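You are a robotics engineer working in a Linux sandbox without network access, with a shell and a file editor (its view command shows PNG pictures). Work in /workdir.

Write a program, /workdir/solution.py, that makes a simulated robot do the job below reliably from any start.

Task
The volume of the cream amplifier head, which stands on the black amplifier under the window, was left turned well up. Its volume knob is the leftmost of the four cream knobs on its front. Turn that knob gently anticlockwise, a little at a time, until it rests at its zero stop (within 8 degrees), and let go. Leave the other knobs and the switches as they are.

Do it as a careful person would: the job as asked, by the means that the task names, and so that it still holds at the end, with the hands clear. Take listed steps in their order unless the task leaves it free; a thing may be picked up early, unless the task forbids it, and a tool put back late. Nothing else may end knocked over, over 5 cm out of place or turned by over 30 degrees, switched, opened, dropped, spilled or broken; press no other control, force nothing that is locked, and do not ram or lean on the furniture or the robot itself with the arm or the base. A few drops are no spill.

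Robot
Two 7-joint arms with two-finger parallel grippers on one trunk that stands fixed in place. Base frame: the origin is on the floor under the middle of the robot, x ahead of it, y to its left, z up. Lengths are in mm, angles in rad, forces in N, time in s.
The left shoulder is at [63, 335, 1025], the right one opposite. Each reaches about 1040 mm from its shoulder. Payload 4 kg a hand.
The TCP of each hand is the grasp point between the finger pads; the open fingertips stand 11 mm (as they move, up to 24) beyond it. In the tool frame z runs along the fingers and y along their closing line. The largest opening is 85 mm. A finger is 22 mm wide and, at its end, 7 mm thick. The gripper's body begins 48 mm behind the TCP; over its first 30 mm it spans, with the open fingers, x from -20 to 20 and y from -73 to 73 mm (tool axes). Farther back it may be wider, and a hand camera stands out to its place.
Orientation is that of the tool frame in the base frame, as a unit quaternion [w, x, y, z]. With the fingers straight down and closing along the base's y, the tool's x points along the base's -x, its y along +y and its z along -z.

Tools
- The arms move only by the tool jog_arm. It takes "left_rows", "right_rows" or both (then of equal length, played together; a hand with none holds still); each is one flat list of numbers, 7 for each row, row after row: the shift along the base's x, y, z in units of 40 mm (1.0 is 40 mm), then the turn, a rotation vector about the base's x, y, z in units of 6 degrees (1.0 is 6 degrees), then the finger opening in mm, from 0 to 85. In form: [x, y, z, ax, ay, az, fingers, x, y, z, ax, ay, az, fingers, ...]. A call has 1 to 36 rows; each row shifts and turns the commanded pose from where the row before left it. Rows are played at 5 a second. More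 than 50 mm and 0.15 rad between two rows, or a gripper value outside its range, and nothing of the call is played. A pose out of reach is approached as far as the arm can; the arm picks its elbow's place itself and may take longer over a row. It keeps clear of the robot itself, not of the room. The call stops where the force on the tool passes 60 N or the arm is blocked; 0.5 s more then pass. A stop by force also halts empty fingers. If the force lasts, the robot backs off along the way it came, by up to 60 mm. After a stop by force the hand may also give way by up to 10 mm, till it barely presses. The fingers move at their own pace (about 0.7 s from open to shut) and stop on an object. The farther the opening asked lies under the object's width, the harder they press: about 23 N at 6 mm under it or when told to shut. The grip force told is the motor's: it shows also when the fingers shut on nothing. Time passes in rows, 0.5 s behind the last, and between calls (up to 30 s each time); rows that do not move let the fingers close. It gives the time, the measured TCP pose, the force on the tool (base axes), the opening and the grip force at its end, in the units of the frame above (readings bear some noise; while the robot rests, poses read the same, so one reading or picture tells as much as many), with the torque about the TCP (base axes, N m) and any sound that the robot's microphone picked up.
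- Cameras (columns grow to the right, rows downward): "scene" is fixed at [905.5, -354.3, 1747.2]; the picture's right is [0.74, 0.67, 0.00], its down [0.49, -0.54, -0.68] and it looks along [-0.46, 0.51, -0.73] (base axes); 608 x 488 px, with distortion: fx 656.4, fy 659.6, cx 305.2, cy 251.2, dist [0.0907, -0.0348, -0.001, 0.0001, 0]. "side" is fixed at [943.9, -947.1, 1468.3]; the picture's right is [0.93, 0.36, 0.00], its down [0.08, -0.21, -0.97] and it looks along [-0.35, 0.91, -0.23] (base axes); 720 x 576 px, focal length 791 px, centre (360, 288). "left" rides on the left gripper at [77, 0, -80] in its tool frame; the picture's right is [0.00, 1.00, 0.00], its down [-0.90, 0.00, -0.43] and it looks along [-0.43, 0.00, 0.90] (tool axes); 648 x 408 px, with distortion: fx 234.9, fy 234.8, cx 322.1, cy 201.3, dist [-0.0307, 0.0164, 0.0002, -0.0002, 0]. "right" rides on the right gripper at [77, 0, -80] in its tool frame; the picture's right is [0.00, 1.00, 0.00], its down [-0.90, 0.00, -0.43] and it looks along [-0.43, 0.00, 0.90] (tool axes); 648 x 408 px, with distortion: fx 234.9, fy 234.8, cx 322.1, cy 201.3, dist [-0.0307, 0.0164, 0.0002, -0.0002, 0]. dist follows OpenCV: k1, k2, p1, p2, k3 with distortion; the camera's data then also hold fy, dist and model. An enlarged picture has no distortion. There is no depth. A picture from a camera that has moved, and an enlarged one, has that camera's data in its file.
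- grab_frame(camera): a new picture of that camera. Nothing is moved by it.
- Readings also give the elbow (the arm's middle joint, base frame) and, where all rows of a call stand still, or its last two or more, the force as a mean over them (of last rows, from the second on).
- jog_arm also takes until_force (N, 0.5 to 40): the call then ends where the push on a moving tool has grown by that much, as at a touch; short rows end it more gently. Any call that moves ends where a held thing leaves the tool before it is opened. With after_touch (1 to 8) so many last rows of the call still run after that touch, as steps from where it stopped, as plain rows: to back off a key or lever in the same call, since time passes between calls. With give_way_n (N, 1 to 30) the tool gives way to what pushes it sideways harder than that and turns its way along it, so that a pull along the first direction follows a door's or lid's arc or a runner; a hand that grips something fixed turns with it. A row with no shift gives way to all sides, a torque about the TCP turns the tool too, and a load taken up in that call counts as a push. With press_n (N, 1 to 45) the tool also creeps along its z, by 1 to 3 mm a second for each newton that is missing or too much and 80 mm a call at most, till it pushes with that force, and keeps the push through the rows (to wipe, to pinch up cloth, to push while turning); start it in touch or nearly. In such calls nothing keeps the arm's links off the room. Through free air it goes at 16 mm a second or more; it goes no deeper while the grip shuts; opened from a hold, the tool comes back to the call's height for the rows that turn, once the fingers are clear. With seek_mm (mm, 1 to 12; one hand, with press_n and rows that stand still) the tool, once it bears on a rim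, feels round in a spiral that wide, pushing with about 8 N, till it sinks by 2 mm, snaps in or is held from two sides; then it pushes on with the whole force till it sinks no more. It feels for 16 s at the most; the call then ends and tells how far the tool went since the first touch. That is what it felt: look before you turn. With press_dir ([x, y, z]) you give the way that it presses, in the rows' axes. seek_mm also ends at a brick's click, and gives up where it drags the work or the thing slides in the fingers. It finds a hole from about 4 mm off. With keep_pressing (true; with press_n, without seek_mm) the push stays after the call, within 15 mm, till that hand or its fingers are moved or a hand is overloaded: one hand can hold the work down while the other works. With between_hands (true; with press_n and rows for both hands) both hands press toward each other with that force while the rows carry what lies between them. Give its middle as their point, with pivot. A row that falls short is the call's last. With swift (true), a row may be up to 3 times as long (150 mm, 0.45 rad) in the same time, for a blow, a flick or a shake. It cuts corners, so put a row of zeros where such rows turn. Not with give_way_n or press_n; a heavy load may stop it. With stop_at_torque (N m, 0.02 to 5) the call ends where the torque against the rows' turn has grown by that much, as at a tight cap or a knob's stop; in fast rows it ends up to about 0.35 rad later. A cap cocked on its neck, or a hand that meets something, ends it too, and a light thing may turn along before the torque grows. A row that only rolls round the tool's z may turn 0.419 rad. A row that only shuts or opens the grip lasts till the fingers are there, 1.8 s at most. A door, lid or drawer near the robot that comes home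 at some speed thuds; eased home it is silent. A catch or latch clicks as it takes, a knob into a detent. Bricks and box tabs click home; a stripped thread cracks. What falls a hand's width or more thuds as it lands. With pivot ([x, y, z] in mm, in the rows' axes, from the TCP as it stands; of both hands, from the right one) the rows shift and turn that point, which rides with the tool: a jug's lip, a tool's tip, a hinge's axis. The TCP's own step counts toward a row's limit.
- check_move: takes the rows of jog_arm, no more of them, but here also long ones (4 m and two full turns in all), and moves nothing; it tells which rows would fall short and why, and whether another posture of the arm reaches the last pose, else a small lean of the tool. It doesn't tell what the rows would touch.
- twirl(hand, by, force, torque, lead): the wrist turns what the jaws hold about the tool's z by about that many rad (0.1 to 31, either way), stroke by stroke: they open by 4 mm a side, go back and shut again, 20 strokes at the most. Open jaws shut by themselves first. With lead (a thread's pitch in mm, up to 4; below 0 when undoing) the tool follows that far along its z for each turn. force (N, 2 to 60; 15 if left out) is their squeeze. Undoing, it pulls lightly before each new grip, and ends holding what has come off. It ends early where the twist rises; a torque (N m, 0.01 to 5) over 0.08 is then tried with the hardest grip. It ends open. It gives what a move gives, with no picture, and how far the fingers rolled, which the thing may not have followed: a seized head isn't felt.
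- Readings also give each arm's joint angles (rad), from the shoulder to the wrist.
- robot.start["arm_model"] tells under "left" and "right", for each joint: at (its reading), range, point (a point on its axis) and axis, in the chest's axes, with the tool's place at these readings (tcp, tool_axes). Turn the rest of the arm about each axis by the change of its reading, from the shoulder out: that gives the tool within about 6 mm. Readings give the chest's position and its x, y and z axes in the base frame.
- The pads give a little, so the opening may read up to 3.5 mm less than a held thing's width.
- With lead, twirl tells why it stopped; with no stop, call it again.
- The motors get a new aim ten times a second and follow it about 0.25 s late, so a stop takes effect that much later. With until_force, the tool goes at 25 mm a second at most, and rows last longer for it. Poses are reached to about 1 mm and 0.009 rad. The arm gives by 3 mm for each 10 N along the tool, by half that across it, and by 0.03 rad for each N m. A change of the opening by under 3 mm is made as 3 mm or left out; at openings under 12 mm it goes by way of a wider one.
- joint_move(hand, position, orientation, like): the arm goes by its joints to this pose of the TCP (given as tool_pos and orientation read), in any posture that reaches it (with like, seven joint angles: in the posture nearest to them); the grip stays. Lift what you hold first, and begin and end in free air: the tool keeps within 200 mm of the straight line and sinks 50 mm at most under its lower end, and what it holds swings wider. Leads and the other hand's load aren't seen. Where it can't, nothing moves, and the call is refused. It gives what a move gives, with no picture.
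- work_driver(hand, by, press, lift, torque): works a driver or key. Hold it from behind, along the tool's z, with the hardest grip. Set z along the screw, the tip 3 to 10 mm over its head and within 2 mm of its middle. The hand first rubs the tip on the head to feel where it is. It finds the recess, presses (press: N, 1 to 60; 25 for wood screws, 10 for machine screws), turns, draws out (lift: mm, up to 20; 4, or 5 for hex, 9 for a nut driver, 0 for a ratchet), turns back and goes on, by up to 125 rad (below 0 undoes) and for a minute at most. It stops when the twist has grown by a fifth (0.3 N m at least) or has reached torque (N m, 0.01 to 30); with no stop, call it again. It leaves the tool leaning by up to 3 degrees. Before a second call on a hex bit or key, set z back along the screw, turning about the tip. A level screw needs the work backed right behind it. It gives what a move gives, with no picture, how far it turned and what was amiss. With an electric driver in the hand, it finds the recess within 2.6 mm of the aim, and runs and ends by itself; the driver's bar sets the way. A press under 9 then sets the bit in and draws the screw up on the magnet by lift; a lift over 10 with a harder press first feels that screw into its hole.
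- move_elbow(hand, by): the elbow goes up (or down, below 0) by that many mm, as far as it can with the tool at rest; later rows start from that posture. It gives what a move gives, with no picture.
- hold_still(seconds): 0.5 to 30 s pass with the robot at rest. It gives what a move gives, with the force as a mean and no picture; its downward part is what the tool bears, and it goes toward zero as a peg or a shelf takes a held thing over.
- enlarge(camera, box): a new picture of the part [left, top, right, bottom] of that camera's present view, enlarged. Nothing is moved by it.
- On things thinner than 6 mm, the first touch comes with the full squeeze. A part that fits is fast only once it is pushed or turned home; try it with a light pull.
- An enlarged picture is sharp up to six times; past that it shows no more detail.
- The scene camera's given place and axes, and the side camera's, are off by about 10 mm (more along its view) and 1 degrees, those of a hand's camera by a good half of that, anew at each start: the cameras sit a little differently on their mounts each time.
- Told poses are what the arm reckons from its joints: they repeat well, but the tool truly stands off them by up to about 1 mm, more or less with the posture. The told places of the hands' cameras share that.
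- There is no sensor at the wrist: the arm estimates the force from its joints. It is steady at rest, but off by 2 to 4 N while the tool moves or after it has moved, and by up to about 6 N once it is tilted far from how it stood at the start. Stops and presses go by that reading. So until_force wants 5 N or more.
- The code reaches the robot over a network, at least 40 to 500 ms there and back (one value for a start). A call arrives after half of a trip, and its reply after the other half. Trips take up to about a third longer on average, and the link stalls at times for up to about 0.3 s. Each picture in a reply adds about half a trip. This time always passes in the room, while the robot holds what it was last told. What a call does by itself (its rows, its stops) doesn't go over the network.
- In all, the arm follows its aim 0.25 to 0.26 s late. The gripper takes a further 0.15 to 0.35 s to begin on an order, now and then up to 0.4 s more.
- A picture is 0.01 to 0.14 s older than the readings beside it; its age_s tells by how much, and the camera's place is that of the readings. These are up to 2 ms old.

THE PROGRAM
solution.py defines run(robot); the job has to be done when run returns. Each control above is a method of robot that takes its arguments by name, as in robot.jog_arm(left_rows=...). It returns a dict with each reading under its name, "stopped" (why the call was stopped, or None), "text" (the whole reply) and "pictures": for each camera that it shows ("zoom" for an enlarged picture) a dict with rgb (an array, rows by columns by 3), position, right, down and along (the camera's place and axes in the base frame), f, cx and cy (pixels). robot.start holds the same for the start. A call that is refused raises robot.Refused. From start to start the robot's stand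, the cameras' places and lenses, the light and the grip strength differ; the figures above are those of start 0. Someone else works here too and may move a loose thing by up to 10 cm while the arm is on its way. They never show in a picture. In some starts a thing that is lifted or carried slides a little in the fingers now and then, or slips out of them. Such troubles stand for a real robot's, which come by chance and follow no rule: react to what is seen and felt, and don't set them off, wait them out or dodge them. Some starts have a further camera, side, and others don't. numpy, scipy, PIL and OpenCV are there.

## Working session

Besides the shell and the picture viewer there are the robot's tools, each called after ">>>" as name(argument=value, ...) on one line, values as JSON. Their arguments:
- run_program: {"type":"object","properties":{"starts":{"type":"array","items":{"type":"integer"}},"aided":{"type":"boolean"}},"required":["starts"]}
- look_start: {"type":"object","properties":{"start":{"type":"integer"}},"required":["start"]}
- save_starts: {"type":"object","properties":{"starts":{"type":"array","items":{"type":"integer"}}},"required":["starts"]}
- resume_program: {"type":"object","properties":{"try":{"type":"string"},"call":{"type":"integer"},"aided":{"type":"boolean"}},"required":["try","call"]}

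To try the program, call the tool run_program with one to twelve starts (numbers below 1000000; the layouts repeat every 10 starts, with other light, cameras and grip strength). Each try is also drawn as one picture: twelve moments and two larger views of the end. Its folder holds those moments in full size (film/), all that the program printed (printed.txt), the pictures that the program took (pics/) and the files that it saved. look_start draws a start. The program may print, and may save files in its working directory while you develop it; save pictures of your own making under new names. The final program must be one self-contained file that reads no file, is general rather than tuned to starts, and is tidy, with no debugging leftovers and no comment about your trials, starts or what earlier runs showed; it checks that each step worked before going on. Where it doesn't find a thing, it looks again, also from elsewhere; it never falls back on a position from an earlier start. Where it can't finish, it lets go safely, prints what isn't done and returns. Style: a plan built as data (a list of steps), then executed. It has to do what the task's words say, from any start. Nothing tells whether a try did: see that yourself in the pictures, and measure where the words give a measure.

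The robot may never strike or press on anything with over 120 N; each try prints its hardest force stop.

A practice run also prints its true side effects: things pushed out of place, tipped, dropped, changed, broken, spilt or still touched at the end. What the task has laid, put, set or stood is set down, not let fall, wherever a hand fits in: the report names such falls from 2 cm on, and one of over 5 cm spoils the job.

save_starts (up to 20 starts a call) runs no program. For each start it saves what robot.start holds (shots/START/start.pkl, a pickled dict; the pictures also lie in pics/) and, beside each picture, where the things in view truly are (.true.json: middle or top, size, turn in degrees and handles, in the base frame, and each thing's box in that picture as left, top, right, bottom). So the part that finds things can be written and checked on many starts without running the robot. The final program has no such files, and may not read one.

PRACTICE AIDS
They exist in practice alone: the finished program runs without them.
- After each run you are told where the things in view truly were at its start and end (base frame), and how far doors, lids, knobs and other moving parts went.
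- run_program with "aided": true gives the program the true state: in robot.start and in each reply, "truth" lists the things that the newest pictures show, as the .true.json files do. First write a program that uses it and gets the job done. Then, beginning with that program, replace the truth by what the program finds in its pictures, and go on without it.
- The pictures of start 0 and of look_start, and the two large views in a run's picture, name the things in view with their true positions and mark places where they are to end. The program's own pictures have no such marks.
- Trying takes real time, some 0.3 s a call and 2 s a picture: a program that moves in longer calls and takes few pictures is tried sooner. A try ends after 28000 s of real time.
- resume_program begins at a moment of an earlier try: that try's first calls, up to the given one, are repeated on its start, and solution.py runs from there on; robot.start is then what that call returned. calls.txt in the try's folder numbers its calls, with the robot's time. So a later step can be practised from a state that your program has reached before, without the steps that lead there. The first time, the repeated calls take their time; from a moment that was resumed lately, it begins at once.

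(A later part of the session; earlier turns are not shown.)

>>> run_program(starts=[0,1,2,3,4,5,6,7], aided=true)

```text
start 0: the program ran to its end; ended at 36 s after 21 calls; force stops 0; side effects: none; picture: runs/004_start0/film.png
truly, at the start (base frame, mm): cream amp head volume knob middle [819.0, 80.0, 1109.0], turned to 210.0 degrees (shut 0.0, open 270.0); turntable speed knob middle [525.0, 306.0, 1542.0], turned to 0.0 degrees (shut 0.0, open 60.0); tape box middle [654.0, 348.0, 1042.0], turned -45.0 degrees; tape box middle [632.0, 387.0, 1042.0], turned -45.0 degrees; tape box middle [651.0, 376.0, 1042.0], turned -45.0 degrees; tape box middle [680.0, 344.0, 1042.0], turned -45.0 degrees
truly, at the end (base frame, mm): cream amp head volume knob middle [819.0, 80.0, 1109.0], turned to 210.0 degrees (shut 0.0, open 270.0); cream amp head treble knob middle [863.0, 35.0, 1109.0], turned to 135.0 degrees (shut 0.0, open 270.0); cream amp head bass knob middle [907.0, -9.0, 1109.0], turned to 135.0 degrees (shut 0.0, open 270.0); seat amp volume knob middle [843.0, 42.0, 876.0], turned to -0.0 degrees (shut 0.0, open 270.0); seat amp treble knob middle [882.0, 2.0, 876.0], turned to 135.0 degrees (shut 0.0, open 270.0); load box load knob middle [925.0, 44.0, 1184.0], turned to 135.0 degrees (shut 0.0, open 270.0); cream amp head reverb knob middle [951.0, -53.0, 1109.0], turned to -0.0 degrees (shut 0.0, open 270.0); load box level knob middle [957.0, 17.0, 1184.0], turned to 135.0 degrees (shut 0.0, open 270.0); load box middle [955.0, 106.0, 1179.0], turned -41.0 degrees; seat amp bass knob middle [922.0, -38.0, 876.0], turned to 135.0 degrees (shut 0.0, open 270.0); cream amp head standby switch middle [999.0, -94.0,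 1110.0], turned to -7.0 degrees (shut -7.0, open 7.0); seat amp reverb knob middle [962.0, -78.0, 876.0], turned to -0.0 degrees (shut 0.0, open 270.0); seat amp standby switch middle [1005.0, -114.0, 877.0], turned to -7.0 degrees (shut -7.0, open 7.0); tape box middle [680.0, 344.0, 1042.0], turned -45.0 degrees; tape box middle [654.0, 348.0, 1042.0], turned -45.0 degrees; tape box middle [651.0, 376.0, 1042.0], turned -45.0 degrees
truly, parts that move: cream amp head volume knob turns from 0 (shut) to 270 (open) degrees: 210 at the start, 210 to 210 on the way, 210 at the end; turntable speed knob turns from 0 (shut) to 60 (open) degrees: 0 at the start, 0 to 0 on the way, 0 at the end; cream amp head treble knob turns from 0 (shut) to 270 (open) degrees: 135 at the start, 135 to 135 on the way, 135 at the end; cream amp head bass knob turns from 0 (shut) to 270 (open) degrees: 135 at the start, 135 to 135 on the way, 135 at the end; cream amp head reverb knob turns from 0 (shut) to 270 (open) degrees: -0 at the start, -0 to -0 on the way, -0 at the end; seat amp volume knob turns from 0 (shut) to 270 (open) degrees: -0 at the start, -0 to -0 on the way, -0 at the end; seat amp treble knob turns from 0 (shut) to 270 (open) degrees: 135 at the start, 135 to 135 on the way, 135 at the end; cream amp head standby switch turns from -7 (shut) to 7 (open) degrees: -7 at the start, -7 to -7 on the way, -7 at the end
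9.5 None [-0.298, 0.072, -0.021, 2.388, 0.841, -1.073, -0.485]
11.5 None [ 0.9  0.6 -0.3] 0.0033 [-0.15, 0.426, -0.075, 2.529, 0.525, -1.393, -0.07] [230.9, -360.9, 1408.0]
14.3 None [-0.8 -0.6 -0.1] 0.004 [-0.01, 0.84, -0.168, 1.714, 0.812, -1.051, -0.325] [373.1, -339.1, 1306.1]
16.4 None [-0.1  0.1  0.1] 0.0023 [0.169, 0.908, -0.18, 1.625, 0.616, -0.976, -0.22] [387.0, -279.8, 1285.0]
18.1 None [-0.  -0.   0.9] 0.0023 [0.15, 0.77, -0.213, 1.595, 0.667, -0.829, -0.326] [349.1, -291.9, 1327.9]
21.5 None [-0.4 -0.2 -0.6] 0.003 [-0.126, 0.887, -0.705, 1.587, 0.621, -0.644, -1.354] [380.0, -376.9, 1293.9]
27.1 None [-0.4 -0.  -1. ] 0.0047 [0.422, 0.759, 0.234, 1.607, 0.653, -0.983, 0.808] [327.2, -216.1, 1329.2]
30.5 None [ 1.  -0.1  0. ] 0.0001 [0.426, 0.766, -0.19, 1.745, -0.157, -0.951, 0.223] [326.9, -214.8, 1328.9]
33.2 None [-0.5  0.2  0.1] 0.0032 [-0.01, 0.979, -0.204, 1.234, 1.347, -1.045, -0.831] [408.2, -338.9, 1261.0]
35.4 None [0.2 0.3 0.4] 0.0021 [0.124, 1.222, -0.342, 1.428, 0.621, -1.412, -0.017] [452.1, -287.0, 1171.0]

start 1: the program ran to its end; ended at 32 s after 21 calls; force stops 0; side effects: none; picture: runs/004_start1/film.png
truly, at the start (base frame, mm): cream amp head volume knob middle [783.0, -27.0, 1109.0], turned to 210.0 degrees (shut 0.0, open 270.0); tape box middle [596.0, 281.0, 1042.0], turned -45.0 degrees; tape box middle [618.0, 242.0, 1042.0], turned -45.0 degrees; tape box middle [616.0, 270.0, 1042.0], turned -45.0 degrees; boxed record set middle [527.0, 420.0, 1104.0], turned -45.0 degrees; record album middle [512.0, 434.0, 1103.0], turned -45.0 degrees; record album middle [498.0, 447.0, 1103.0], turned -45.0 degrees; tape box middle [645.0, 238.0, 1042.0], turned -45.0 degrees; record album middle [511.0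, 446.0, 1103.0], turned -45.0 degrees; record album middle [494.0, 457.0, 1104.0], turned -45.0 degrees; record album middle [476.0, 466.0, 1104.0], turned -45.0 degrees; record album middle [471.0, 475.0, 1105.0], turned -45.0 degrees; record album middle [491.0, 467.0, 1104.0], turned -45.0 degrees; record album middle [463.0, 481.0, 1105.0], turned -45.0 degrees; record album middle [437.0, 513.0, 1333.0], turned -46.0 degrees; record album middle [458.0, 490.0, 1105.0], turned -45.0 degrees
truly, at the end (base frame, mm): cream amp head volume knob middle [783.0, -27.0, 1109.0], turned to 210.0 degrees (shut 0.0, open 270.0); cream amp head treble knob middle [827.0, -71.0, 1109.0], turned to 135.0 degrees (shut 0.0, open 270.0); cream amp head bass knob middle [872.0, -115.0, 1109.0], turned to 135.0 degrees (shut 0.0, open 270.0); seat amp volume knob middle [807.0, -65.0, 876.0], turned to -0.0 degrees (shut 0.0, open 270.0); seat amp treble knob middle [847.0, -104.0, 876.0], turned to 135.0 degrees (shut 0.0, open 270.0); load box load knob middle [890.0, -62.0, 1184.0], turned to 135.0 degrees (shut 0.0, open 270.0); cream amp head reverb knob middle [916.0, -159.0, 1109.0], turned to -0.0 degrees (shut 0.0, open 270.0); load box level knob middle [921.0, -89.0, 1184.0], turned to 135.0 degrees (shut 0.0, open 270.0); load box middle [919.0, 0.0, 1179.0], turned -41.0 degrees; seat amp bass knob middle [887.0, -144.0, 876.0], turned to 135.0 degrees (shut 0.0, open 270.0); cream amp head standby switch middle [964.0, -200.0, 1110.0], turned to -7.0 degrees (shut -7.0, open 7.0); seat amp reverb knob middle [926.0, -184.0, 876.0], turned to -0.0 degrees (shut 0.0, open 270.0); tape box middle [645.0, 238.0, 1042.0], turned -45.0 degrees; seat amp standby switch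 middle [970.0, -220.0, 877.0], turned to -7.0 degrees (shut -7.0, open 7.0); tape box middle [618.0, 242.0, 1042.0], turned -45.0 degrees; cream amp head power switch middle [1012.0, -248.0, 1110.0], turned to -7.0 degrees (shut -7.0, open 7.0)
truly, parts that move: cream amp head volume knob turns from 0 (shut) to 270 (open) degrees: 210 at the start, 210 to 210 on the way, 210 at the end; cream amp head treble knob turns from 0 (shut) to 270 (open) degrees: 135 at the start, 135 to 135 on the way, 135 at the end; cream amp head bass knob turns from 0 (shut) to 270 (open) degrees: 135 at the start, 135 to 135 on the way, 135 at the end; cream amp head reverb knob turns from 0 (shut) to 270 (open) degrees: -0 at the start, -0 to -0 on the way, -0 at the end; load box load knob turns from 0 (shut) to 270 (open) degrees: 135 at the start, 135 to 135 on the way, 135 at the end; seat amp volume knob turns from 0 (shut) to 270 (open) degrees: -0 at the start, -0 to -0 on the way, -0 at the end; seat amp treble knob turns from 0 (shut) to 270 (open) degrees: 135 at the start, 135 to 135 on the way, 135 at the end; seat amp bass knob turns from 0 (shut) to 270 (open) degrees: 135 at the start, 135 to 135 on the way, 135 at the end
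9.4 None [-0.161, 0.07, 0.124, 2.393, 0.843, -1.082, -0.494]
11.3 None [-0.5  0.6  0.2] 0.0026 [-0.19, 0.424, -0.124, 2.531, 0.524, -1.381, -0.049] [227.9, -368.0, 1409.1]
13.1 None [-0.1 -0.2  0.1] 0.004 [-0.225, 0.796, -0.143, 1.833, 1.016, -1.19, -0.372] [351.1, -402.0, 1320.0]
14.6 None [ 0.4  0.2 -0.5] 0.005 [-0.045, 0.843, -0.183, 1.82, 0.794, -1.124, -0.237] [373.1, -348.8, 1306.0]
16.1 None [ 0.4 -0.6  1.3] 0.0023 [-0.066, 0.682, -0.213, 1.791, 0.85, -0.988, -0.389] [324.1, -353.2, 1352.1]
19.2 None [ 0.2  1.1 -0.5] 0.0086 [-0.291, 0.764, -0.576, 1.787, 0.843, -0.831, -1.581] [335.1, -418.9, 1330.9]
24.5 None [ 0.2  0.8 -0.4] 0.0043 [0.176, 0.668, 0.145, 1.805, 0.812, -1.134, 0.859] [318.0, -290.0, 1354.1]
27.7 None [-0.1  0.1 -0.9] 0.0034 [0.164, 0.674, -0.288, 2.019, 0.045, -1.093, 0.154] [318.9, -293.0, 1354.9]
30.0 None [0.3 0.1 0.4] 0.005 [-0.215, 0.913, -0.227, 1.395, 1.449, -1.183, -0.794] [382.8, -406.0, 1282.9]
31.8 None [-0.9  0.5  0.2] 0.0034 [-0.126, 1.183, -0.408, 1.655, 0.82, -1.511, 0.033] [445.1, -385.2, 1186.1]

start 2: the program ran to its end; ended at 36 s after 21 calls; force stops 0; side effects: none; picture: runs/004_start2/film.png
truly, at the start (base frame, mm): cream amp head volume knob middle [819.0, 9.0, 1109.0], turned to 210.0 degrees (shut 0.0, open 270.0); tape box middle [654.0, 277.0, 1042.0], turned -45.0 degrees; tape box middle [631.0, 316.0, 1042.0], turned -45.0 degrees; tape box middle [651.0, 305.0, 1042.0], turned -45.0 degrees; tape box middle [680.0, 273.0, 1042.0], turned -45.0 degrees; boxed record set middle [562.0, 455.0, 1104.0], turned -45.0 degrees; record album middle [547.0, 469.0, 1103.0], turned -45.0 degrees; record album middle [533.0, 482.0, 1103.0], turned -45.0 degrees; record album middle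 [546.0, 481.0, 1103.0], turned -45.0 degrees; record album middle [530.0, 492.0, 1104.0], turned -45.0 degrees; record album middle [511.0, 502.0, 1104.0], turned -45.0 degrees; record album middle [506.0, 510.0, 1105.0], turned -45.0 degrees; record album middle [526.0, 503.0, 1104.0], turned -45.0 degrees; record album middle [498.0, 516.0, 1105.0], turned -45.0 degrees
truly, at the end (base frame, mm): cream amp head volume knob middle [819.0, 9.0, 1109.0], turned to 210.0 degrees (shut 0.0, open 270.0); cream amp head treble knob middle [863.0, -35.0, 1109.0], turned to 135.0 degrees (shut 0.0, open 270.0); cream amp head bass knob middle [907.0, -80.0, 1109.0], turned to 135.0 degrees (shut 0.0, open 270.0); seat amp volume knob middle [843.0, -29.0, 876.0], turned to -0.0 degrees (shut 0.0, open 270.0); seat amp treble knob middle [882.0, -69.0, 876.0], turned to 135.0 degrees (shut 0.0, open 270.0); load box load knob middle [925.0, -26.0, 1184.0], turned to 135.0 degrees (shut 0.0, open 270.0); cream amp head reverb knob middle [951.0, -124.0, 1109.0], turned to -0.0 degrees (shut 0.0, open 270.0); load box level knob middle [957.0, -54.0, 1184.0], turned to 135.0 degrees (shut 0.0, open 270.0); load box middle [955.0, 35.0, 1179.0], turned -41.0 degrees; seat amp bass knob middle [922.0, -109.0, 876.0], turned to 135.0 degrees (shut 0.0, open 270.0); cream amp head standby switch middle [999.0, -164.0, 1110.0], turned to -7.0 degrees (shut -7.0, open 7.0); seat amp reverb knob middle [962.0, -149.0, 876.0], turned to -0.0 degrees (shut 0.0, open 270.0); seat amp standby switch middle [1005.0, -185.0, 877.0], turned to -7.0 degrees (shut -7.0, open 7.0); tape box middle [680.0, 273.0, 1042.0], turned -45.0 degrees; tape box middle [654.0, 277.0, 1042.0], turned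 -45.0 degrees; tape box middle [651.0, 305.0, 1042.0], turned -45.0 degrees
truly, parts that move: cream amp head volume knob turns from 0 (shut) to 270 (open) degrees: 210 at the start, 210 to 210 on the way, 210 at the end; cream amp head treble knob turns from 0 (shut) to 270 (open) degrees: 135 at the start, 135 to 135 on the way, 135 at the end; cream amp head bass knob turns from 0 (shut) to 270 (open) degrees: 135 at the start, 135 to 135 on the way, 135 at the end; cream amp head reverb knob turns from 0 (shut) to 270 (open) degrees: -0 at the start, -0 to -0 on the way, -0 at the end; load box load knob turns from 0 (shut) to 270 (open) degrees: 135 at the start, 135 to 135 on the way, 135 at the end; seat amp volume knob turns from 0 (shut) to 270 (open) degrees: -0 at the start, -0 to -0 on the way, -0 at the end; seat amp treble knob turns from 0 (shut) to 270 (open) degrees: 135 at the start, 135 to 135 on the way, 135 at the end; load box level knob turns from 0 (shut) to 270 (open) degrees: 135 at the start, 135 to 135 on the way, 135 at the end
10.0 None [-0.309, 0.07, -0.038, 2.388, 0.836, -1.066, -0.482]
12.1 None [ 0.1 -0.3 -0.3] 0.0058 [-0.182, 0.429, -0.11, 2.531, 0.524, -1.391, -0.056] [231.1, -366.9, 1408.1]
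14.6 None [ 0.1 -0.6  0.6] 0.0037 [-0.147, 0.836, -0.157, 1.724, 0.951, -1.108, -0.389] [367.1, -381.2, 1308.0]
16.6 None [-0.2  0.4  0.4] 0.003 [0.026, 0.887, -0.182, 1.679, 0.768, -1.031, -0.281] [385.1, -327.0, 1292.0]
18.3 None [ 0.5 -0.8 -0.4] 0.0042 [0.005, 0.745, -0.209, 1.648, 0.833, -0.901, -0.419] [343.8, -334.0, 1335.0]
21.6 None [ 0.4  0.9 -0.9] 0.0041 [-0.225, 0.834, -0.616, 1.642, 0.82, -0.721, -1.564] [360.0, -406.1, 1309.9]
27.1 None [ 0.1  1.  -0.6] 0.0034 [0.257, 0.731, 0.18, 1.663, 0.777, -1.059, 0.801] [334.1, -264.0, 1336.9]
30.6 None [-0.5  0.6 -0.9] 0.0069 [0.246, 0.733, -0.251, 1.868, -0.002, -1.018, 0.162] [332.9, -266.9, 1338.9]
33.2 None [ 0.2 -0.4  0.2] 0.0032 [-0.124, 0.97, -0.192, 1.241, 1.436, -1.14, -0.874] [402.9, -378.0, 1263.0]
35.4 None [-0.6 -0.3  0.8] 0.0029 [-0.019, 1.201, -0.351, 1.503, 0.744, -1.45, -0.052] [451.0, -343.1, 1179.0]

start 3: the program ran to its end; ended at 36 s after 21 calls; force stops 0; side effects: none; picture: runs/004_start3/film.png
truly, at the start (base frame, mm): cream amp head volume knob middle [783.0, 44.0, 1109.0], turned to 210.0 degrees (shut 0.0, open 270.0); tape box middle [618.0, 313.0, 1042.0], turned -45.0 degrees; tape box middle [596.0, 351.0, 1042.0], turned -45.0 degrees; turntable speed knob middle [490.0, 270.0, 1542.0], turned to 0.0 degrees (shut 0.0, open 60.0); tape box middle [616.0, 340.0, 1042.0], turned -45.0 degrees; tape box middle [645.0, 309.0, 1042.0], turned -45.0 degrees; boxed record set middle [527.0, 490.0, 1104.0], turned -45.0 degrees; record album middle [512.0, 504.0, 1103.0], turned -45.0 degrees; record album middle [498.0, 517.0, 1103.0], turned -45.0 degrees; record album middle [511.0, 517.0, 1103.0], turned -45.0 degrees; record album middle [494.0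, 528.0, 1104.0], turned -45.0 degrees
truly, at the end (base frame, mm): cream amp head volume knob middle [783.0, 44.0, 1109.0], turned to 210.0 degrees (shut 0.0, open 270.0); cream amp head treble knob middle [827.0, 0.0, 1109.0], turned to 135.0 degrees (shut 0.0, open 270.0); cream amp head bass knob middle [872.0, -44.0, 1109.0], turned to 135.0 degrees (shut 0.0, open 270.0); seat amp volume knob middle [807.0, 6.0, 876.0], turned to -0.0 degrees (shut 0.0, open 270.0); seat amp treble knob middle [847.0, -34.0, 876.0], turned to 135.0 degrees (shut 0.0, open 270.0); load box load knob middle [890.0, 9.0, 1184.0], turned to 135.0 degrees (shut 0.0, open 270.0); cream amp head reverb knob middle [916.0, -88.0, 1109.0], turned to -0.0 degrees (shut 0.0, open 270.0); load box level knob middle [921.0, -18.0, 1184.0], turned to 135.0 degrees (shut 0.0, open 270.0); load box middle [919.0, 71.0, 1179.0], turned -41.0 degrees; seat amp bass knob middle [887.0, -73.0, 876.0], turned to 135.0 degrees (shut 0.0, open 270.0); cream amp head standby switch middle [964.0, -129.0, 1110.0], turned to -7.0 degrees (shut -7.0, open 7.0); seat amp reverb knob middle [926.0, -113.0, 876.0], turned to -0.0 degrees (shut 0.0, open 270.0); tape box middle [645.0, 309.0, 1042.0], turned -45.0 degrees; seat amp standby switch middle [970.0, -149.0, 877.0], turned to -7.0 degrees (shut -7.0, open 7.0); cream amp head power switch middle [1012.0, -178.0, 1110.0], turned to -7.0 degrees (shut -7.0, open 7.0); tape box middle [618.0, 313.0, 1042.0], turned -45.0 degrees
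truly, parts that move: cream amp head volume knob turns from 0 (shut) to 270 (open) degrees: 210 at the start, 210 to 210 on the way, 210 at the end; turntable speed knob turns from 0 (shut) to 60 (open) degrees: 0 at the start, 0 to 0 on the way, 0 at the end; cream amp head treble knob turns from 0 (shut) to 270 (open) degrees: 135 at the start, 135 to 135 on the way, 135 at the end; cream amp head bass knob turns from 0 (shut) to 270 (open) degrees: 135 at the start, 135 to 135 on the way, 135 at the end; cream amp head reverb knob turns from 0 (shut) to 270 (open) degrees: -0 at the start, -0 to -0 on the way, -0 at the end; load box load knob turns from 0 (shut) to 270 (open) degrees: 135 at the start, 135 to 135 on the way, 135 at the end; cream amp head standby switch turns from -7 (shut) to 7 (open) degrees: -7 at the start, -7 to -7 on the way, -7 at the end; load box level knob turns from 0 (shut) to 270 (open) degrees: 135 at the start, 135 to 135 on the way, 135 at the end
9.9 None [-0.129, 0.07, 0.154, 2.396, 0.834, -1.086, -0.487]
11.9 None [-0.8  1.1 -0.3] 0.002 [-0.138, 0.422, -0.054, 2.532, 0.536, -1.398, -0.079] [230.0, -359.0, 1409.1]
14.3 None [ 1.  -0.3  0.1] 0.0014 [-0.056, 0.789, -0.126, 1.845, 0.845, -1.147, -0.311] [357.0, -352.1, 1321.9]
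16.5 None [-0.9 -0.  -0.4] 0.0014 [0.129, 0.848, -0.15, 1.785, 0.637, -1.08, -0.201] [373.0, -294.8, 1304.1]
18.2 None [ 0.7 -0.1  1.3] 0.0014 [0.108, 0.695, -0.182, 1.751, 0.691, -0.925, -0.325] [328.2, -305.9, 1348.9]
21.6 None [-0.1 -0.5  0.1] 0.0073 [-0.166, 0.787, -0.625, 1.745, 0.653, -0.754, -1.429] [350.0, -385.1, 1324.0]
27.1 None [-1.1 -0.2 -0.2] 0.0103 [0.379, 0.684, 0.23, 1.768, 0.679, -1.066, 0.86] [309.9, -237.1, 1349.9]
30.7 None [-0.4  0.9 -0.8] 0.0074 [0.382, 0.703, -0.211, 1.916, -0.131, -1.054, 0.199] [314.0, -234.0, 1346.2]
33.4 None [ 0.9 -0.1 -0.4] 0.0068 [-0.052, 0.906, -0.157, 1.391, 1.326, -1.14, -0.77] [389.9, -353.0, 1284.9]
35.6 None [-0.2 -0.2  0.7] 0.0058 [0.068, 1.176, -0.328, 1.599, 0.653, -1.527, 0.019] [447.2, -309.0, 1188.0]

start 4: the program ran to its end; ended at 40 s after 21 calls; force stops 0; side effects: none; picture: runs/004_start4/film.png
truly, at the start (base frame, mm): cream amp head volume knob middle [819.0, 80.0, 1109.0], turned to 210.0 degrees (shut 0.0, open 270.0); turntable speed knob middle [525.0, 306.0, 1542.0], turned to 0.0 degrees (shut 0.0, open 60.0); tape box middle [654.0, 348.0, 1042.0], turned -45.0 degrees; tape box middle [632.0, 387.0, 1042.0], turned -45.0 degrees; tape box middle [651.0, 376.0, 1042.0], turned -45.0 degrees; tape box middle [680.0, 344.0, 1042.0], turned -45.0 degrees; boxed record set middle [562.0, 526.0, 1104.0], turned -45.0 degrees
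truly, at the end (base frame, mm): cream amp head volume knob middle [819.0, 80.0, 1109.0], turned to 210.0 degrees (shut 0.0, open 270.0); cream amp head treble knob middle [863.0, 35.0, 1109.0], turned to 135.0 degrees (shut 0.0, open 270.0); cream amp head bass knob middle [907.0, -9.0, 1109.0], turned to 135.0 degrees (shut 0.0, open 270.0); seat amp volume knob middle [843.0, 42.0, 876.0], turned to -0.0 degrees (shut 0.0, open 270.0); seat amp treble knob middle [882.0, 2.0, 876.0], turned to 135.0 degrees (shut 0.0, open 270.0); load box load knob middle [925.0, 44.0, 1184.0], turned to 135.0 degrees (shut 0.0, open 270.0); cream amp head reverb knob middle [951.0, -53.0, 1109.0], turned to -0.0 degrees (shut 0.0, open 270.0); load box level knob middle [957.0, 17.0, 1184.0], turned to 135.0 degrees (shut 0.0, open 270.0); load box middle [955.0, 106.0, 1179.0], turned -41.0 degrees; seat amp bass knob middle [922.0, -38.0, 876.0], turned to 135.0 degrees (shut 0.0, open 270.0); cream amp head standby switch middle [999.0, -94.0, 1110.0], turned to -7.0 degrees (shut -7.0, open 7.0); seat amp reverb knob middle [962.0, -78.0, 876.0], turned to -0.0 degrees (shut 0.0, open 270.0); seat amp standby switch middle [1005.0, -114.0, 877.0], turned to -7.0 degrees (shut -7.0, open 7.0); tape box middle [680.0, 344.0, 1042.0], turned -45.0 degrees; tape box middle [654.0, 348.0, 1042.0], turned -45.0 degrees; tape box middle [651.0, 376.0, 1042.0], turned -45.0 degrees
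truly, parts that move: cream amp head volume knob turns from 0 (shut) to 270 (open) degrees: 210 at the start, 210 to 210 on the way, 210 at the end; turntable speed knob turns from 0 (shut) to 60 (open) degrees: 0 at the start, 0 to 0 on the way, 0 at the end; cream amp head treble knob turns from 0 (shut) to 270 (open) degrees: 135 at the start, 135 to 135 on the way, 135 at the end; cream amp head bass knob turns from 0 (shut) to 270 (open) degrees: 135 at the start, 135 to 135 on the way, 135 at the end; cream amp head reverb knob turns from 0 (shut) to 270 (open) degrees: -0 at the start, -0 to -0 on the way, -0 at the end; seat amp volume knob turns from 0 (shut) to 270 (open) degrees: -0 at the start, -0 to -0 on the way, -0 at the end; seat amp treble knob turns from 0 (shut) to 270 (open) degrees: 135 at the start, 135 to 135 on the way, 135 at the end; cream amp head standby switch turns from -7 (shut) to 7 (open) degrees: -7 at the start, -7 to -7 on the way, -7 at the end
9.6 None [-0.279, 0.073, 0.0, 2.389, 0.843, -1.077, -0.49]
11.9 None [ 1.3 -0.1  0.2] 0.0028 [-0.122, 0.421, -0.031, 2.527, 0.541, -1.396, -0.091] [229.8, -356.1, 1409.0]
15.1 None [ 0.1 -0.1  0.2] 0.0076 [0.017, 0.836, -0.133, 1.719, 0.787, -1.063, -0.332] [370.9, -330.1, 1308.0]
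18.0 None [-1.   0.4 -0.2] 0.0014 [0.187, 0.906, -0.148, 1.625, 0.616, -0.988, -0.241] [386.0, -274.0, 1285.0]
20.1 None [ 0.2 -0.6  1. ] 0.0014 [0.166, 0.768, -0.18, 1.593, 0.677, -0.843, -0.353] [347.9, -286.9, 1328.9]
23.9 None [ 0.8  0.4 -0.2] 0.0053 [-0.098, 0.869, -0.656, 1.583, 0.627, -0.654, -1.393] [376.1, -368.1, 1300.1]
29.9 None [-0.   1.3 -0.1] 0.0032 [0.449, 0.763, 0.272, 1.609, 0.637, -0.995, 0.796] [324.9, -208.1, 1328.0]
33.8 None [ 0.1 -0.7 -0.8] 0.0029 [0.443, 0.761, -0.157, 1.751, -0.148, -0.949, 0.194] [324.0, -210.8, 1330.1]
37.0 None [ 0.2 -0.3  0.1] 0.0054 [0.016, 0.976, -0.148, 1.225, 1.33, -1.079, -0.855] [407.9, -330.0, 1261.0]
39.6 None [ 0.  0. -1.] 0.0035 [0.152, 1.215, -0.293, 1.429, 0.592, -1.436, -0.044] [449.9, -275.9, 1173.0]

start 5: the program ran to its end; ended at 38 s after 21 calls; force stops 0; side effects: none; picture: runs/004_start5/film.png
truly, at the start (base frame, mm): cream amp head volume knob middle [783.0, -27.0, 1109.0], turned to 210.0 degrees (shut 0.0, open 270.0); tape box middle [618.0, 242.0, 1042.0], turned -45.0 degrees; tape box middle [596.0, 281.0, 1042.0], turned -45.0 degrees; tape box middle [616.0, 270.0, 1042.0], turned -45.0 degrees; tape box middle [645.0, 238.0, 1042.0], turned -45.0 degrees; turntable speed knob middle [490.0, 199.0, 1542.0], turned to 0.0 degrees (shut 0.0, open 60.0); boxed record set middle [527.0, 420.0, 1104.0], turned -45.0 degrees; record album middle [512.0, 434.0, 1103.0], turned -45.0 degrees; record album middle [498.0, 447.0, 1103.0], turned -45.0 degrees; record album middle [511.0, 446.0, 1103.0], turned -45.0 degrees; record album middle [494.0, 457.0, 1104.0], turned -45.0 degrees; record album middle [476.0, 466.0, 1104.0], turned -45.0 degrees; record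 album middle [491.0, 467.0, 1104.0], turned -45.0 degrees; record album middle [471.0, 475.0, 1105.0], turned -45.0 degrees; record album middle [463.0, 481.0, 1105.0], turned -45.0 degrees; record album middle [458.0, 490.0, 1105.0], turned -45.0 degrees
truly, at the end (base frame, mm): cream amp head volume knob middle [783.0, -27.0, 1109.0], turned to 210.0 degrees (shut 0.0, open 270.0); cream amp head treble knob middle [827.0, -71.0, 1109.0], turned to 135.0 degrees (shut 0.0, open 270.0); cream amp head bass knob middle [872.0, -115.0, 1109.0], turned to 135.0 degrees (shut 0.0, open 270.0); seat amp volume knob middle [807.0, -65.0, 876.0], turned to -0.0 degrees (shut 0.0, open 270.0); seat amp treble knob middle [847.0, -104.0, 876.0], turned to 135.0 degrees (shut 0.0, open 270.0); load box load knob middle [890.0, -62.0, 1184.0], turned to 135.0 degrees (shut 0.0, open 270.0); cream amp head reverb knob middle [916.0, -159.0, 1109.0], turned to -0.0 degrees (shut 0.0, open 270.0); load box level knob middle [921.0, -89.0, 1184.0], turned to 135.0 degrees (shut 0.0, open 270.0); load box middle [919.0, 0.0, 1179.0], turned -41.0 degrees; seat amp bass knob middle [887.0, -144.0, 876.0], turned to 135.0 degrees (shut 0.0, open 270.0); cream amp head standby switch middle [964.0, -200.0, 1110.0], turned to -7.0 degrees (shut -7.0, open 7.0); seat amp reverb knob middle [926.0, -184.0, 876.0], turned to -0.0 degrees (shut 0.0, open 270.0); tape box middle [645.0, 238.0, 1042.0], turned -45.0 degrees; seat amp standby switch middle [970.0, -220.0, 877.0], turned to -7.0 degrees (shut -7.0, open 7.0); cream amp head power switch middle [1012.0, -248.0, 1110.0], turned to -7.0 degrees (shut -7.0, open 7.0); tape box middle [618.0, 242.0, 1042.0], turned -45.0 degrees
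truly, parts that move: cream amp head volume knob turns from 0 (shut) to 270 (open) degrees: 210 at the start, 210 to 210 on the way, 210 at the end; turntable speed knob turns from 0 (shut) to 60 (open) degrees: 0 at the start, 0 to 0 on the way, 0 at the end; cream amp head treble knob turns from 0 (shut) to 270 (open) degrees: 135 at the start, 135 to 135 on the way, 135 at the end; cream amp head bass knob turns from 0 (shut) to 270 (open) degrees: 135 at the start, 135 to 135 on the way, 135 at the end; cream amp head reverb knob turns from 0 (shut) to 270 (open) degrees: -0 at the start, -0 to -0 on the way, -0 at the end; load box load knob turns from 0 (shut) to 270 (open) degrees: 135 at the start, 135 to 135 on the way, 135 at the end; load box level knob turns from 0 (shut) to 270 (open) degrees: 135 at the start, 135 to 135 on the way, 135 at the end; seat amp volume knob turns from 0 (shut) to 270 (open) degrees: -0 at the start, -0 to -0 on the way, -0 at the end
10.0 None [-0.126, 0.066, 0.157, 2.393, 0.843, -1.079, -0.501]
12.4 None [0.1 0.6 0. ] 0.0033 [-0.204, 0.426, -0.143, 2.529, 0.517, -1.374, -0.044] [227.8, -369.9, 1407.9]
14.7 None [-0.7 -0.2 -0.3] 0.0014 [-0.236, 0.796, -0.161, 1.836, 1.014, -1.18, -0.363] [350.0, -406.0, 1320.0]
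17.0 None [0.3 0.4 0.9] 0.004 [-0.056, 0.841, -0.199, 1.819, 0.803, -1.112, -0.236] [371.8, -353.0, 1306.0]
18.9 None [ 0.6 -0.6  0.6] 0.0014 [-0.079, 0.688, -0.229, 1.789, 0.857, -0.981, -0.384] [325.1, -356.1, 1351.1]
22.4 None [-1.1  0.5 -1.8] 0.009 [-0.298, 0.757, -0.579, 1.784, 0.864, -0.812, -1.599] [331.8, -420.1, 1333.0]
28.1 None [1.3 1.2 0.6] 0.0056 [0.154, 0.668, 0.115, 1.794, 0.827, -1.115, 0.859] [318.9, -295.9, 1355.0]
31.9 None [-0.6 -1.1  0.8] 0.0027 [0.141, 0.677, -0.312, 2.021, 0.052, -1.094, 0.168] [320.1, -299.0, 1354.1]
34.7 None [ 0.8  0.1 -0.1] 0.0024 [-0.225, 0.92, -0.244, 1.384, 1.464, -1.176, -0.796] [384.0, -410.1, 1281.1]
37.0 None [0.  0.5 0.3] 0.0054 [-0.134, 1.189, -0.426, 1.655, 0.822, -1.501, 0.038] [445.0, -388.0, 1185.1]

start 6: the program ran to its end; ended at 35 s after 21 calls; force stops 0; side effects: none; picture: runs/004_start6/film.png
truly, at the start (base frame, mm): cream amp head volume knob middle [819.0, 9.0, 1109.0], turned to 210.0 degrees (shut 0.0, open 270.0); tape box middle [654.0, 277.0, 1042.0], turned -45.0 degrees; turntable speed knob middle [525.0, 235.0, 1542.0], turned to 0.0 degrees (shut 0.0, open 60.0); tape box middle [631.0, 316.0, 1042.0], turned -45.0 degrees; tape box middle [651.0, 305.0, 1042.0], turned -45.0 degrees; tape box middle [680.0, 273.0, 1042.0], turned -45.0 degrees; boxed record set middle [562.0, 455.0, 1104.0], turned -45.0 degrees; record album middle [547.0, 469.0, 1103.0], turned -45.0 degrees; record album middle [533.0, 482.0, 1103.0], turned -45.0 degrees; record album middle [546.0, 481.0, 1103.0], turned -45.0 degrees; record album middle [530.0, 492.0, 1104.0], turned -45.0 degrees; record album middle [511.0, 502.0, 1104.0], turned -45.0 degrees; record album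 middle [506.0, 510.0, 1105.0], turned -45.0 degrees; record album middle [526.0, 503.0, 1104.0], turned -45.0 degrees; record album middle [498.0, 516.0, 1105.0], turned -45.0 degrees
truly, at the end (base frame, mm): cream amp head volume knob middle [819.0, 9.0, 1109.0], turned to 210.0 degrees (shut 0.0, open 270.0); cream amp head treble knob middle [863.0, -35.0, 1109.0], turned to 135.0 degrees (shut 0.0, open 270.0); cream amp head bass knob middle [907.0, -80.0, 1109.0], turned to 135.0 degrees (shut 0.0, open 270.0); seat amp volume knob middle [843.0, -29.0, 876.0], turned to -0.0 degrees (shut 0.0, open 270.0); seat amp treble knob middle [882.0, -69.0, 876.0], turned to 135.0 degrees (shut 0.0, open 270.0); load box load knob middle [925.0, -26.0, 1184.0], turned to 135.0 degrees (shut 0.0, open 270.0); cream amp head reverb knob middle [951.0, -124.0, 1109.0], turned to -0.0 degrees (shut 0.0, open 270.0); load box level knob middle [957.0, -54.0, 1184.0], turned to 135.0 degrees (shut 0.0, open 270.0); load box middle [955.0, 35.0, 1179.0], turned -41.0 degrees; seat amp bass knob middle [922.0, -109.0, 876.0], turned to 135.0 degrees (shut 0.0, open 270.0); cream amp head standby switch middle [999.0, -164.0, 1110.0], turned to -7.0 degrees (shut -7.0, open 7.0); seat amp reverb knob middle [962.0, -149.0, 876.0], turned to -0.0 degrees (shut 0.0, open 270.0); seat amp standby switch middle [1005.0, -185.0, 877.0], turned to -7.0 degrees (shut -7.0, open 7.0); tape box middle [680.0, 273.0, 1042.0], turned -45.0 degrees; tape box middle [654.0, 277.0, 1042.0], turned -45.0 degrees; tape box middle [651.0, 305.0, 1042.0], turned -45.0 degrees
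truly, parts that move: cream amp head volume knob turns from 0 (shut) to 270 (open) degrees: 210 at the start, 210 to 210 on the way, 210 at the end; turntable speed knob turns from 0 (shut) to 60 (open) degrees: 0 at the start, 0 to 0 on the way, 0 at the end; cream amp head treble knob turns from 0 (shut) to 270 (open) degrees: 135 at the start, 135 to 135 on the way, 135 at the end; cream amp head bass knob turns from 0 (shut) to 270 (open) degrees: 135 at the start, 135 to 135 on the way, 135 at the end; cream amp head reverb knob turns from 0 (shut) to 270 (open) degrees: -0 at the start, -0 to -0 on the way, -0 at the end; load box load knob turns from 0 (shut) to 270 (open) degrees: 135 at the start, 135 to 135 on the way, 135 at the end; seat amp volume knob turns from 0 (shut) to 270 (open) degrees: -0 at the start, -0 to -0 on the way, -0 at the end; seat amp treble knob turns from 0 (shut) to 270 (open) degrees: 135 at the start, 135 to 135 on the way, 135 at the end
9.9 None [-0.148, 0.068, 0.136, 2.393, 0.845, -1.084, -0.496]
11.8 None [0.2 0.1 0.3] 0.0001 [-0.166, 0.424, -0.089, 2.529, 0.532, -1.388, -0.063] [229.9, -364.1, 1408.0]
14.2 None [0.3 0.1 0. ] 0.0046 [-0.136, 0.836, -0.14, 1.723, 0.948, -1.119, -0.396] [367.9, -377.0, 1308.0]
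16.1 None [-0.4  0.6 -0.4] 0.0016 [0.038, 0.888, -0.162, 1.681, 0.761, -1.049, -0.286] [386.0, -323.1, 1290.9]
17.7 None [ 0.2 -1.5  1.3] 0.0042 [0.017, 0.74, -0.19, 1.649, 0.833, -0.909, -0.431] [343.1, -330.8, 1336.0]
20.9 None [-0.1  0.9 -0.9] 0.0066 [-0.213, 0.827, -0.592, 1.646, 0.819, -0.742, -1.58] [359.0, -401.1, 1312.0]
26.4 None [ 0.3  0.5 -0.7] 0.0057 [0.264, 0.735, 0.194, 1.663, 0.768, -1.075, 0.799] [335.1, -262.0, 1336.2]
29.8 None [-0.1  0.3  0.1] 0.0063 [0.246, 0.723, -0.237, 1.864, 0.017, -0.995, 0.145] [330.3, -268.0, 1340.9]
32.3 None [-0.1 -0.6 -0.6] 0.0071 [-0.117, 0.97, -0.178, 1.248, 1.415, -1.148, -0.864] [404.1, -375.9, 1262.9]
34.3 None [0.5 0.3 0.8] 0.0052 [-0.01, 1.199, -0.335, 1.499, 0.737, -1.457, -0.066] [450.9, -340.2, 1179.9]

start 7: the program ran to its end; ended at 35 s after 21 calls; force stops 0; side effects: none; picture: runs/004_start7/film.png
truly, at the start (base frame, mm): cream amp head volume knob middle [783.0, 44.0, 1109.0], turned to 210.0 degrees (shut 0.0, open 270.0); tape box middle [618.0, 313.0, 1042.0], turned -45.0 degrees; tape box middle [596.0, 351.0, 1042.0], turned -45.0 degrees; tape box middle [616.0, 340.0, 1042.0], turned -45.0 degrees; tape box middle [645.0, 309.0, 1042.0], turned -45.0 degrees; boxed record set middle [527.0, 490.0, 1104.0], turned -45.0 degrees; record album middle [512.0, 504.0, 1103.0], turned -45.0 degrees; record album middle [498.0, 517.0, 1103.0], turned -45.0 degrees; record album middle [511.0, 517.0, 1103.0], turned -45.0 degrees; record album middle [494.0, 528.0, 1104.0], turned -45.0 degrees; record album middle [476.0, 537.0, 1104.0], turned -45.0 degrees; record album middle [471.0, 545.0, 1105.0], turned -45.0 degrees; record album middle [491.0, 538.0, 1104.0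], turned -45.0 degrees; record album middle [463.0, 551.0, 1105.0], turned -45.0 degrees; record album middle [458.0, 560.0, 1105.0], turned -45.0 degrees; record album middle [451.0, 567.0, 1106.0], turned -45.0 degrees
truly, at the end (base frame, mm): cream amp head volume knob middle [783.0, 44.0, 1109.0], turned to 210.0 degrees (shut 0.0, open 270.0); cream amp head treble knob middle [827.0, 0.0, 1109.0], turned to 135.0 degrees (shut 0.0, open 270.0); cream amp head bass knob middle [872.0, -44.0, 1109.0], turned to 135.0 degrees (shut 0.0, open 270.0); seat amp volume knob middle [807.0, 6.0, 876.0], turned to -0.0 degrees (shut 0.0, open 270.0); seat amp treble knob middle [847.0, -34.0, 876.0], turned to 135.0 degrees (shut 0.0, open 270.0); load box load knob middle [890.0, 9.0, 1184.0], turned to 135.0 degrees (shut 0.0, open 270.0); cream amp head reverb knob middle [916.0, -88.0, 1109.0], turned to -0.0 degrees (shut 0.0, open 270.0); load box level knob middle [921.0, -18.0, 1184.0], turned to 135.0 degrees (shut 0.0, open 270.0); load box middle [919.0, 71.0, 1179.0], turned -41.0 degrees; seat amp bass knob middle [887.0, -73.0, 876.0], turned to 135.0 degrees (shut 0.0, open 270.0); seat amp reverb knob middle [926.0, -113.0, 876.0], turned to -0.0 degrees (shut 0.0, open 270.0); tape box middle [645.0, 309.0, 1042.0], turned -45.0 degrees; tape box middle [618.0, 313.0, 1042.0], turned -45.0 degrees; tape box middle [616.0, 340.0, 1042.0], turned -45.0 degrees; tape box middle [596.0, 351.0, 1042.0], turned -45.0 degrees; boxed record set middle [527.0, 490.0, 1104.0], turned -45.0 degrees
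truly, parts that move: cream amp head volume knob turns from 0 (shut) to 270 (open) degrees: 210 at the start, 210 to 210 on the way, 210 at the end; cream amp head treble knob turns from 0 (shut) to 270 (open) degrees: 135 at the start, 135 to 135 on the way, 135 at the end; load box load knob turns from 0 (shut) to 270 (open) degrees: 135 at the start, 135 to 135 on the way, 135 at the end; cream amp head bass knob turns from 0 (shut) to 270 (open) degrees: 135 at the start, 135 to 135 on the way, 135 at the end; cream amp head reverb knob turns from 0 (shut) to 270 (open) degrees: -0 at the start, -0 to -0 on the way, -0 at the end; seat amp volume knob turns from 0 (shut) to 270 (open) degrees: -0 at the start, -0 to -0 on the way, -0 at the end; seat amp treble knob turns from 0 (shut) to 270 (open) degrees: 135 at the start, 135 to 135 on the way, 135 at the end; cream amp head standby switch turns from -7 (shut) to 7 (open) degrees: -7 at the start, -7 to -7 on the way, -7 at the end
10.1 None [-0.309, 0.073, -0.037, 2.389, 0.829, -1.075, -0.478]
12.1 None [-0.2 -0.1 -0.5] 0.0033 [-0.143, 0.426, -0.065, 2.532, 0.527, -1.4, -0.07] [231.1, -360.1, 1408.0]
14.3 None [ 0.4  0.6 -0.5] 0.0014 [-0.061, 0.792, -0.136, 1.847, 0.843, -1.147, -0.3] [358.0, -353.9, 1321.1]
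16.2 None [-0.1 -0.4 -0.4] 0.0014 [0.122, 0.852, -0.157, 1.782, 0.641, -1.08, -0.197] [374.1, -296.9, 1302.7]
17.9 None [-0.  -0.5  0.9] 0.0014 [0.103, 0.696, -0.188, 1.754, 0.689, -0.929, -0.316] [328.1, -307.9, 1347.9]
21.2 None [ 0.5 -0.7 -0.7] 0.0058 [-0.168, 0.796, -0.63, 1.745, 0.651, -0.763, -1.422] [352.9, -386.1, 1322.0]
26.6 None [-0.  -0.   0.4] 0.0104 [0.37, 0.686, 0.209, 1.77, 0.66, -1.061, 0.883] [311.0, -237.9, 1350.0]
30.1 None [-0.6 -1.  -0.3] 0.0077 [0.374, 0.707, -0.216, 1.922, -0.12, -1.072, 0.197] [316.0, -235.9, 1345.0]
32.7 None [ 0.  -0.  -0.2] 0.0054 [-0.051, 0.902, -0.154, 1.398, 1.325, -1.138, -0.764] [389.0, -352.2, 1285.9]
34.7 None [ 0.3  1.  -0.3] 0.0014 [0.07, 1.176, -0.328, 1.599, 0.649, -1.524, 0.021] [447.2, -308.9, 1188.0]
```

```bash
cd /workdir; cat > tmp/mont.py <<'EOF'
import pickle,cv2,numpy as np
rows=[];rows2=[]
for s in range(8):
    t,log=pickle.load(open(f'runs/004_start{s}/log.pkl','rb'))
    P={n:list(x['pictures'].values())[0] for n,r,x in log}
    rows.append(np.hstack([cv2.resize(P[n]['rgb'][:408,120:528,::-1],(220,220),interpolation=cv2.INTER_AREA) for n in ('front','r0','r+','r-','yl','yr','up')]))
    if s<4: rows2.append(np.hstack([cv2.resize(P[n]['rgb'][:,:,::-1],(486,306),interpolation=cv2.INTER_AREA) for n in ('s1','s2','row','rowz')]))
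cv2.imwrite('tmp/a.png',np.vstack(rows)); cv2.imwrite('tmp/b.png',np.vstack(rows2))
EOF
python3 tmp/mont.py
```

```text
(no output)
```

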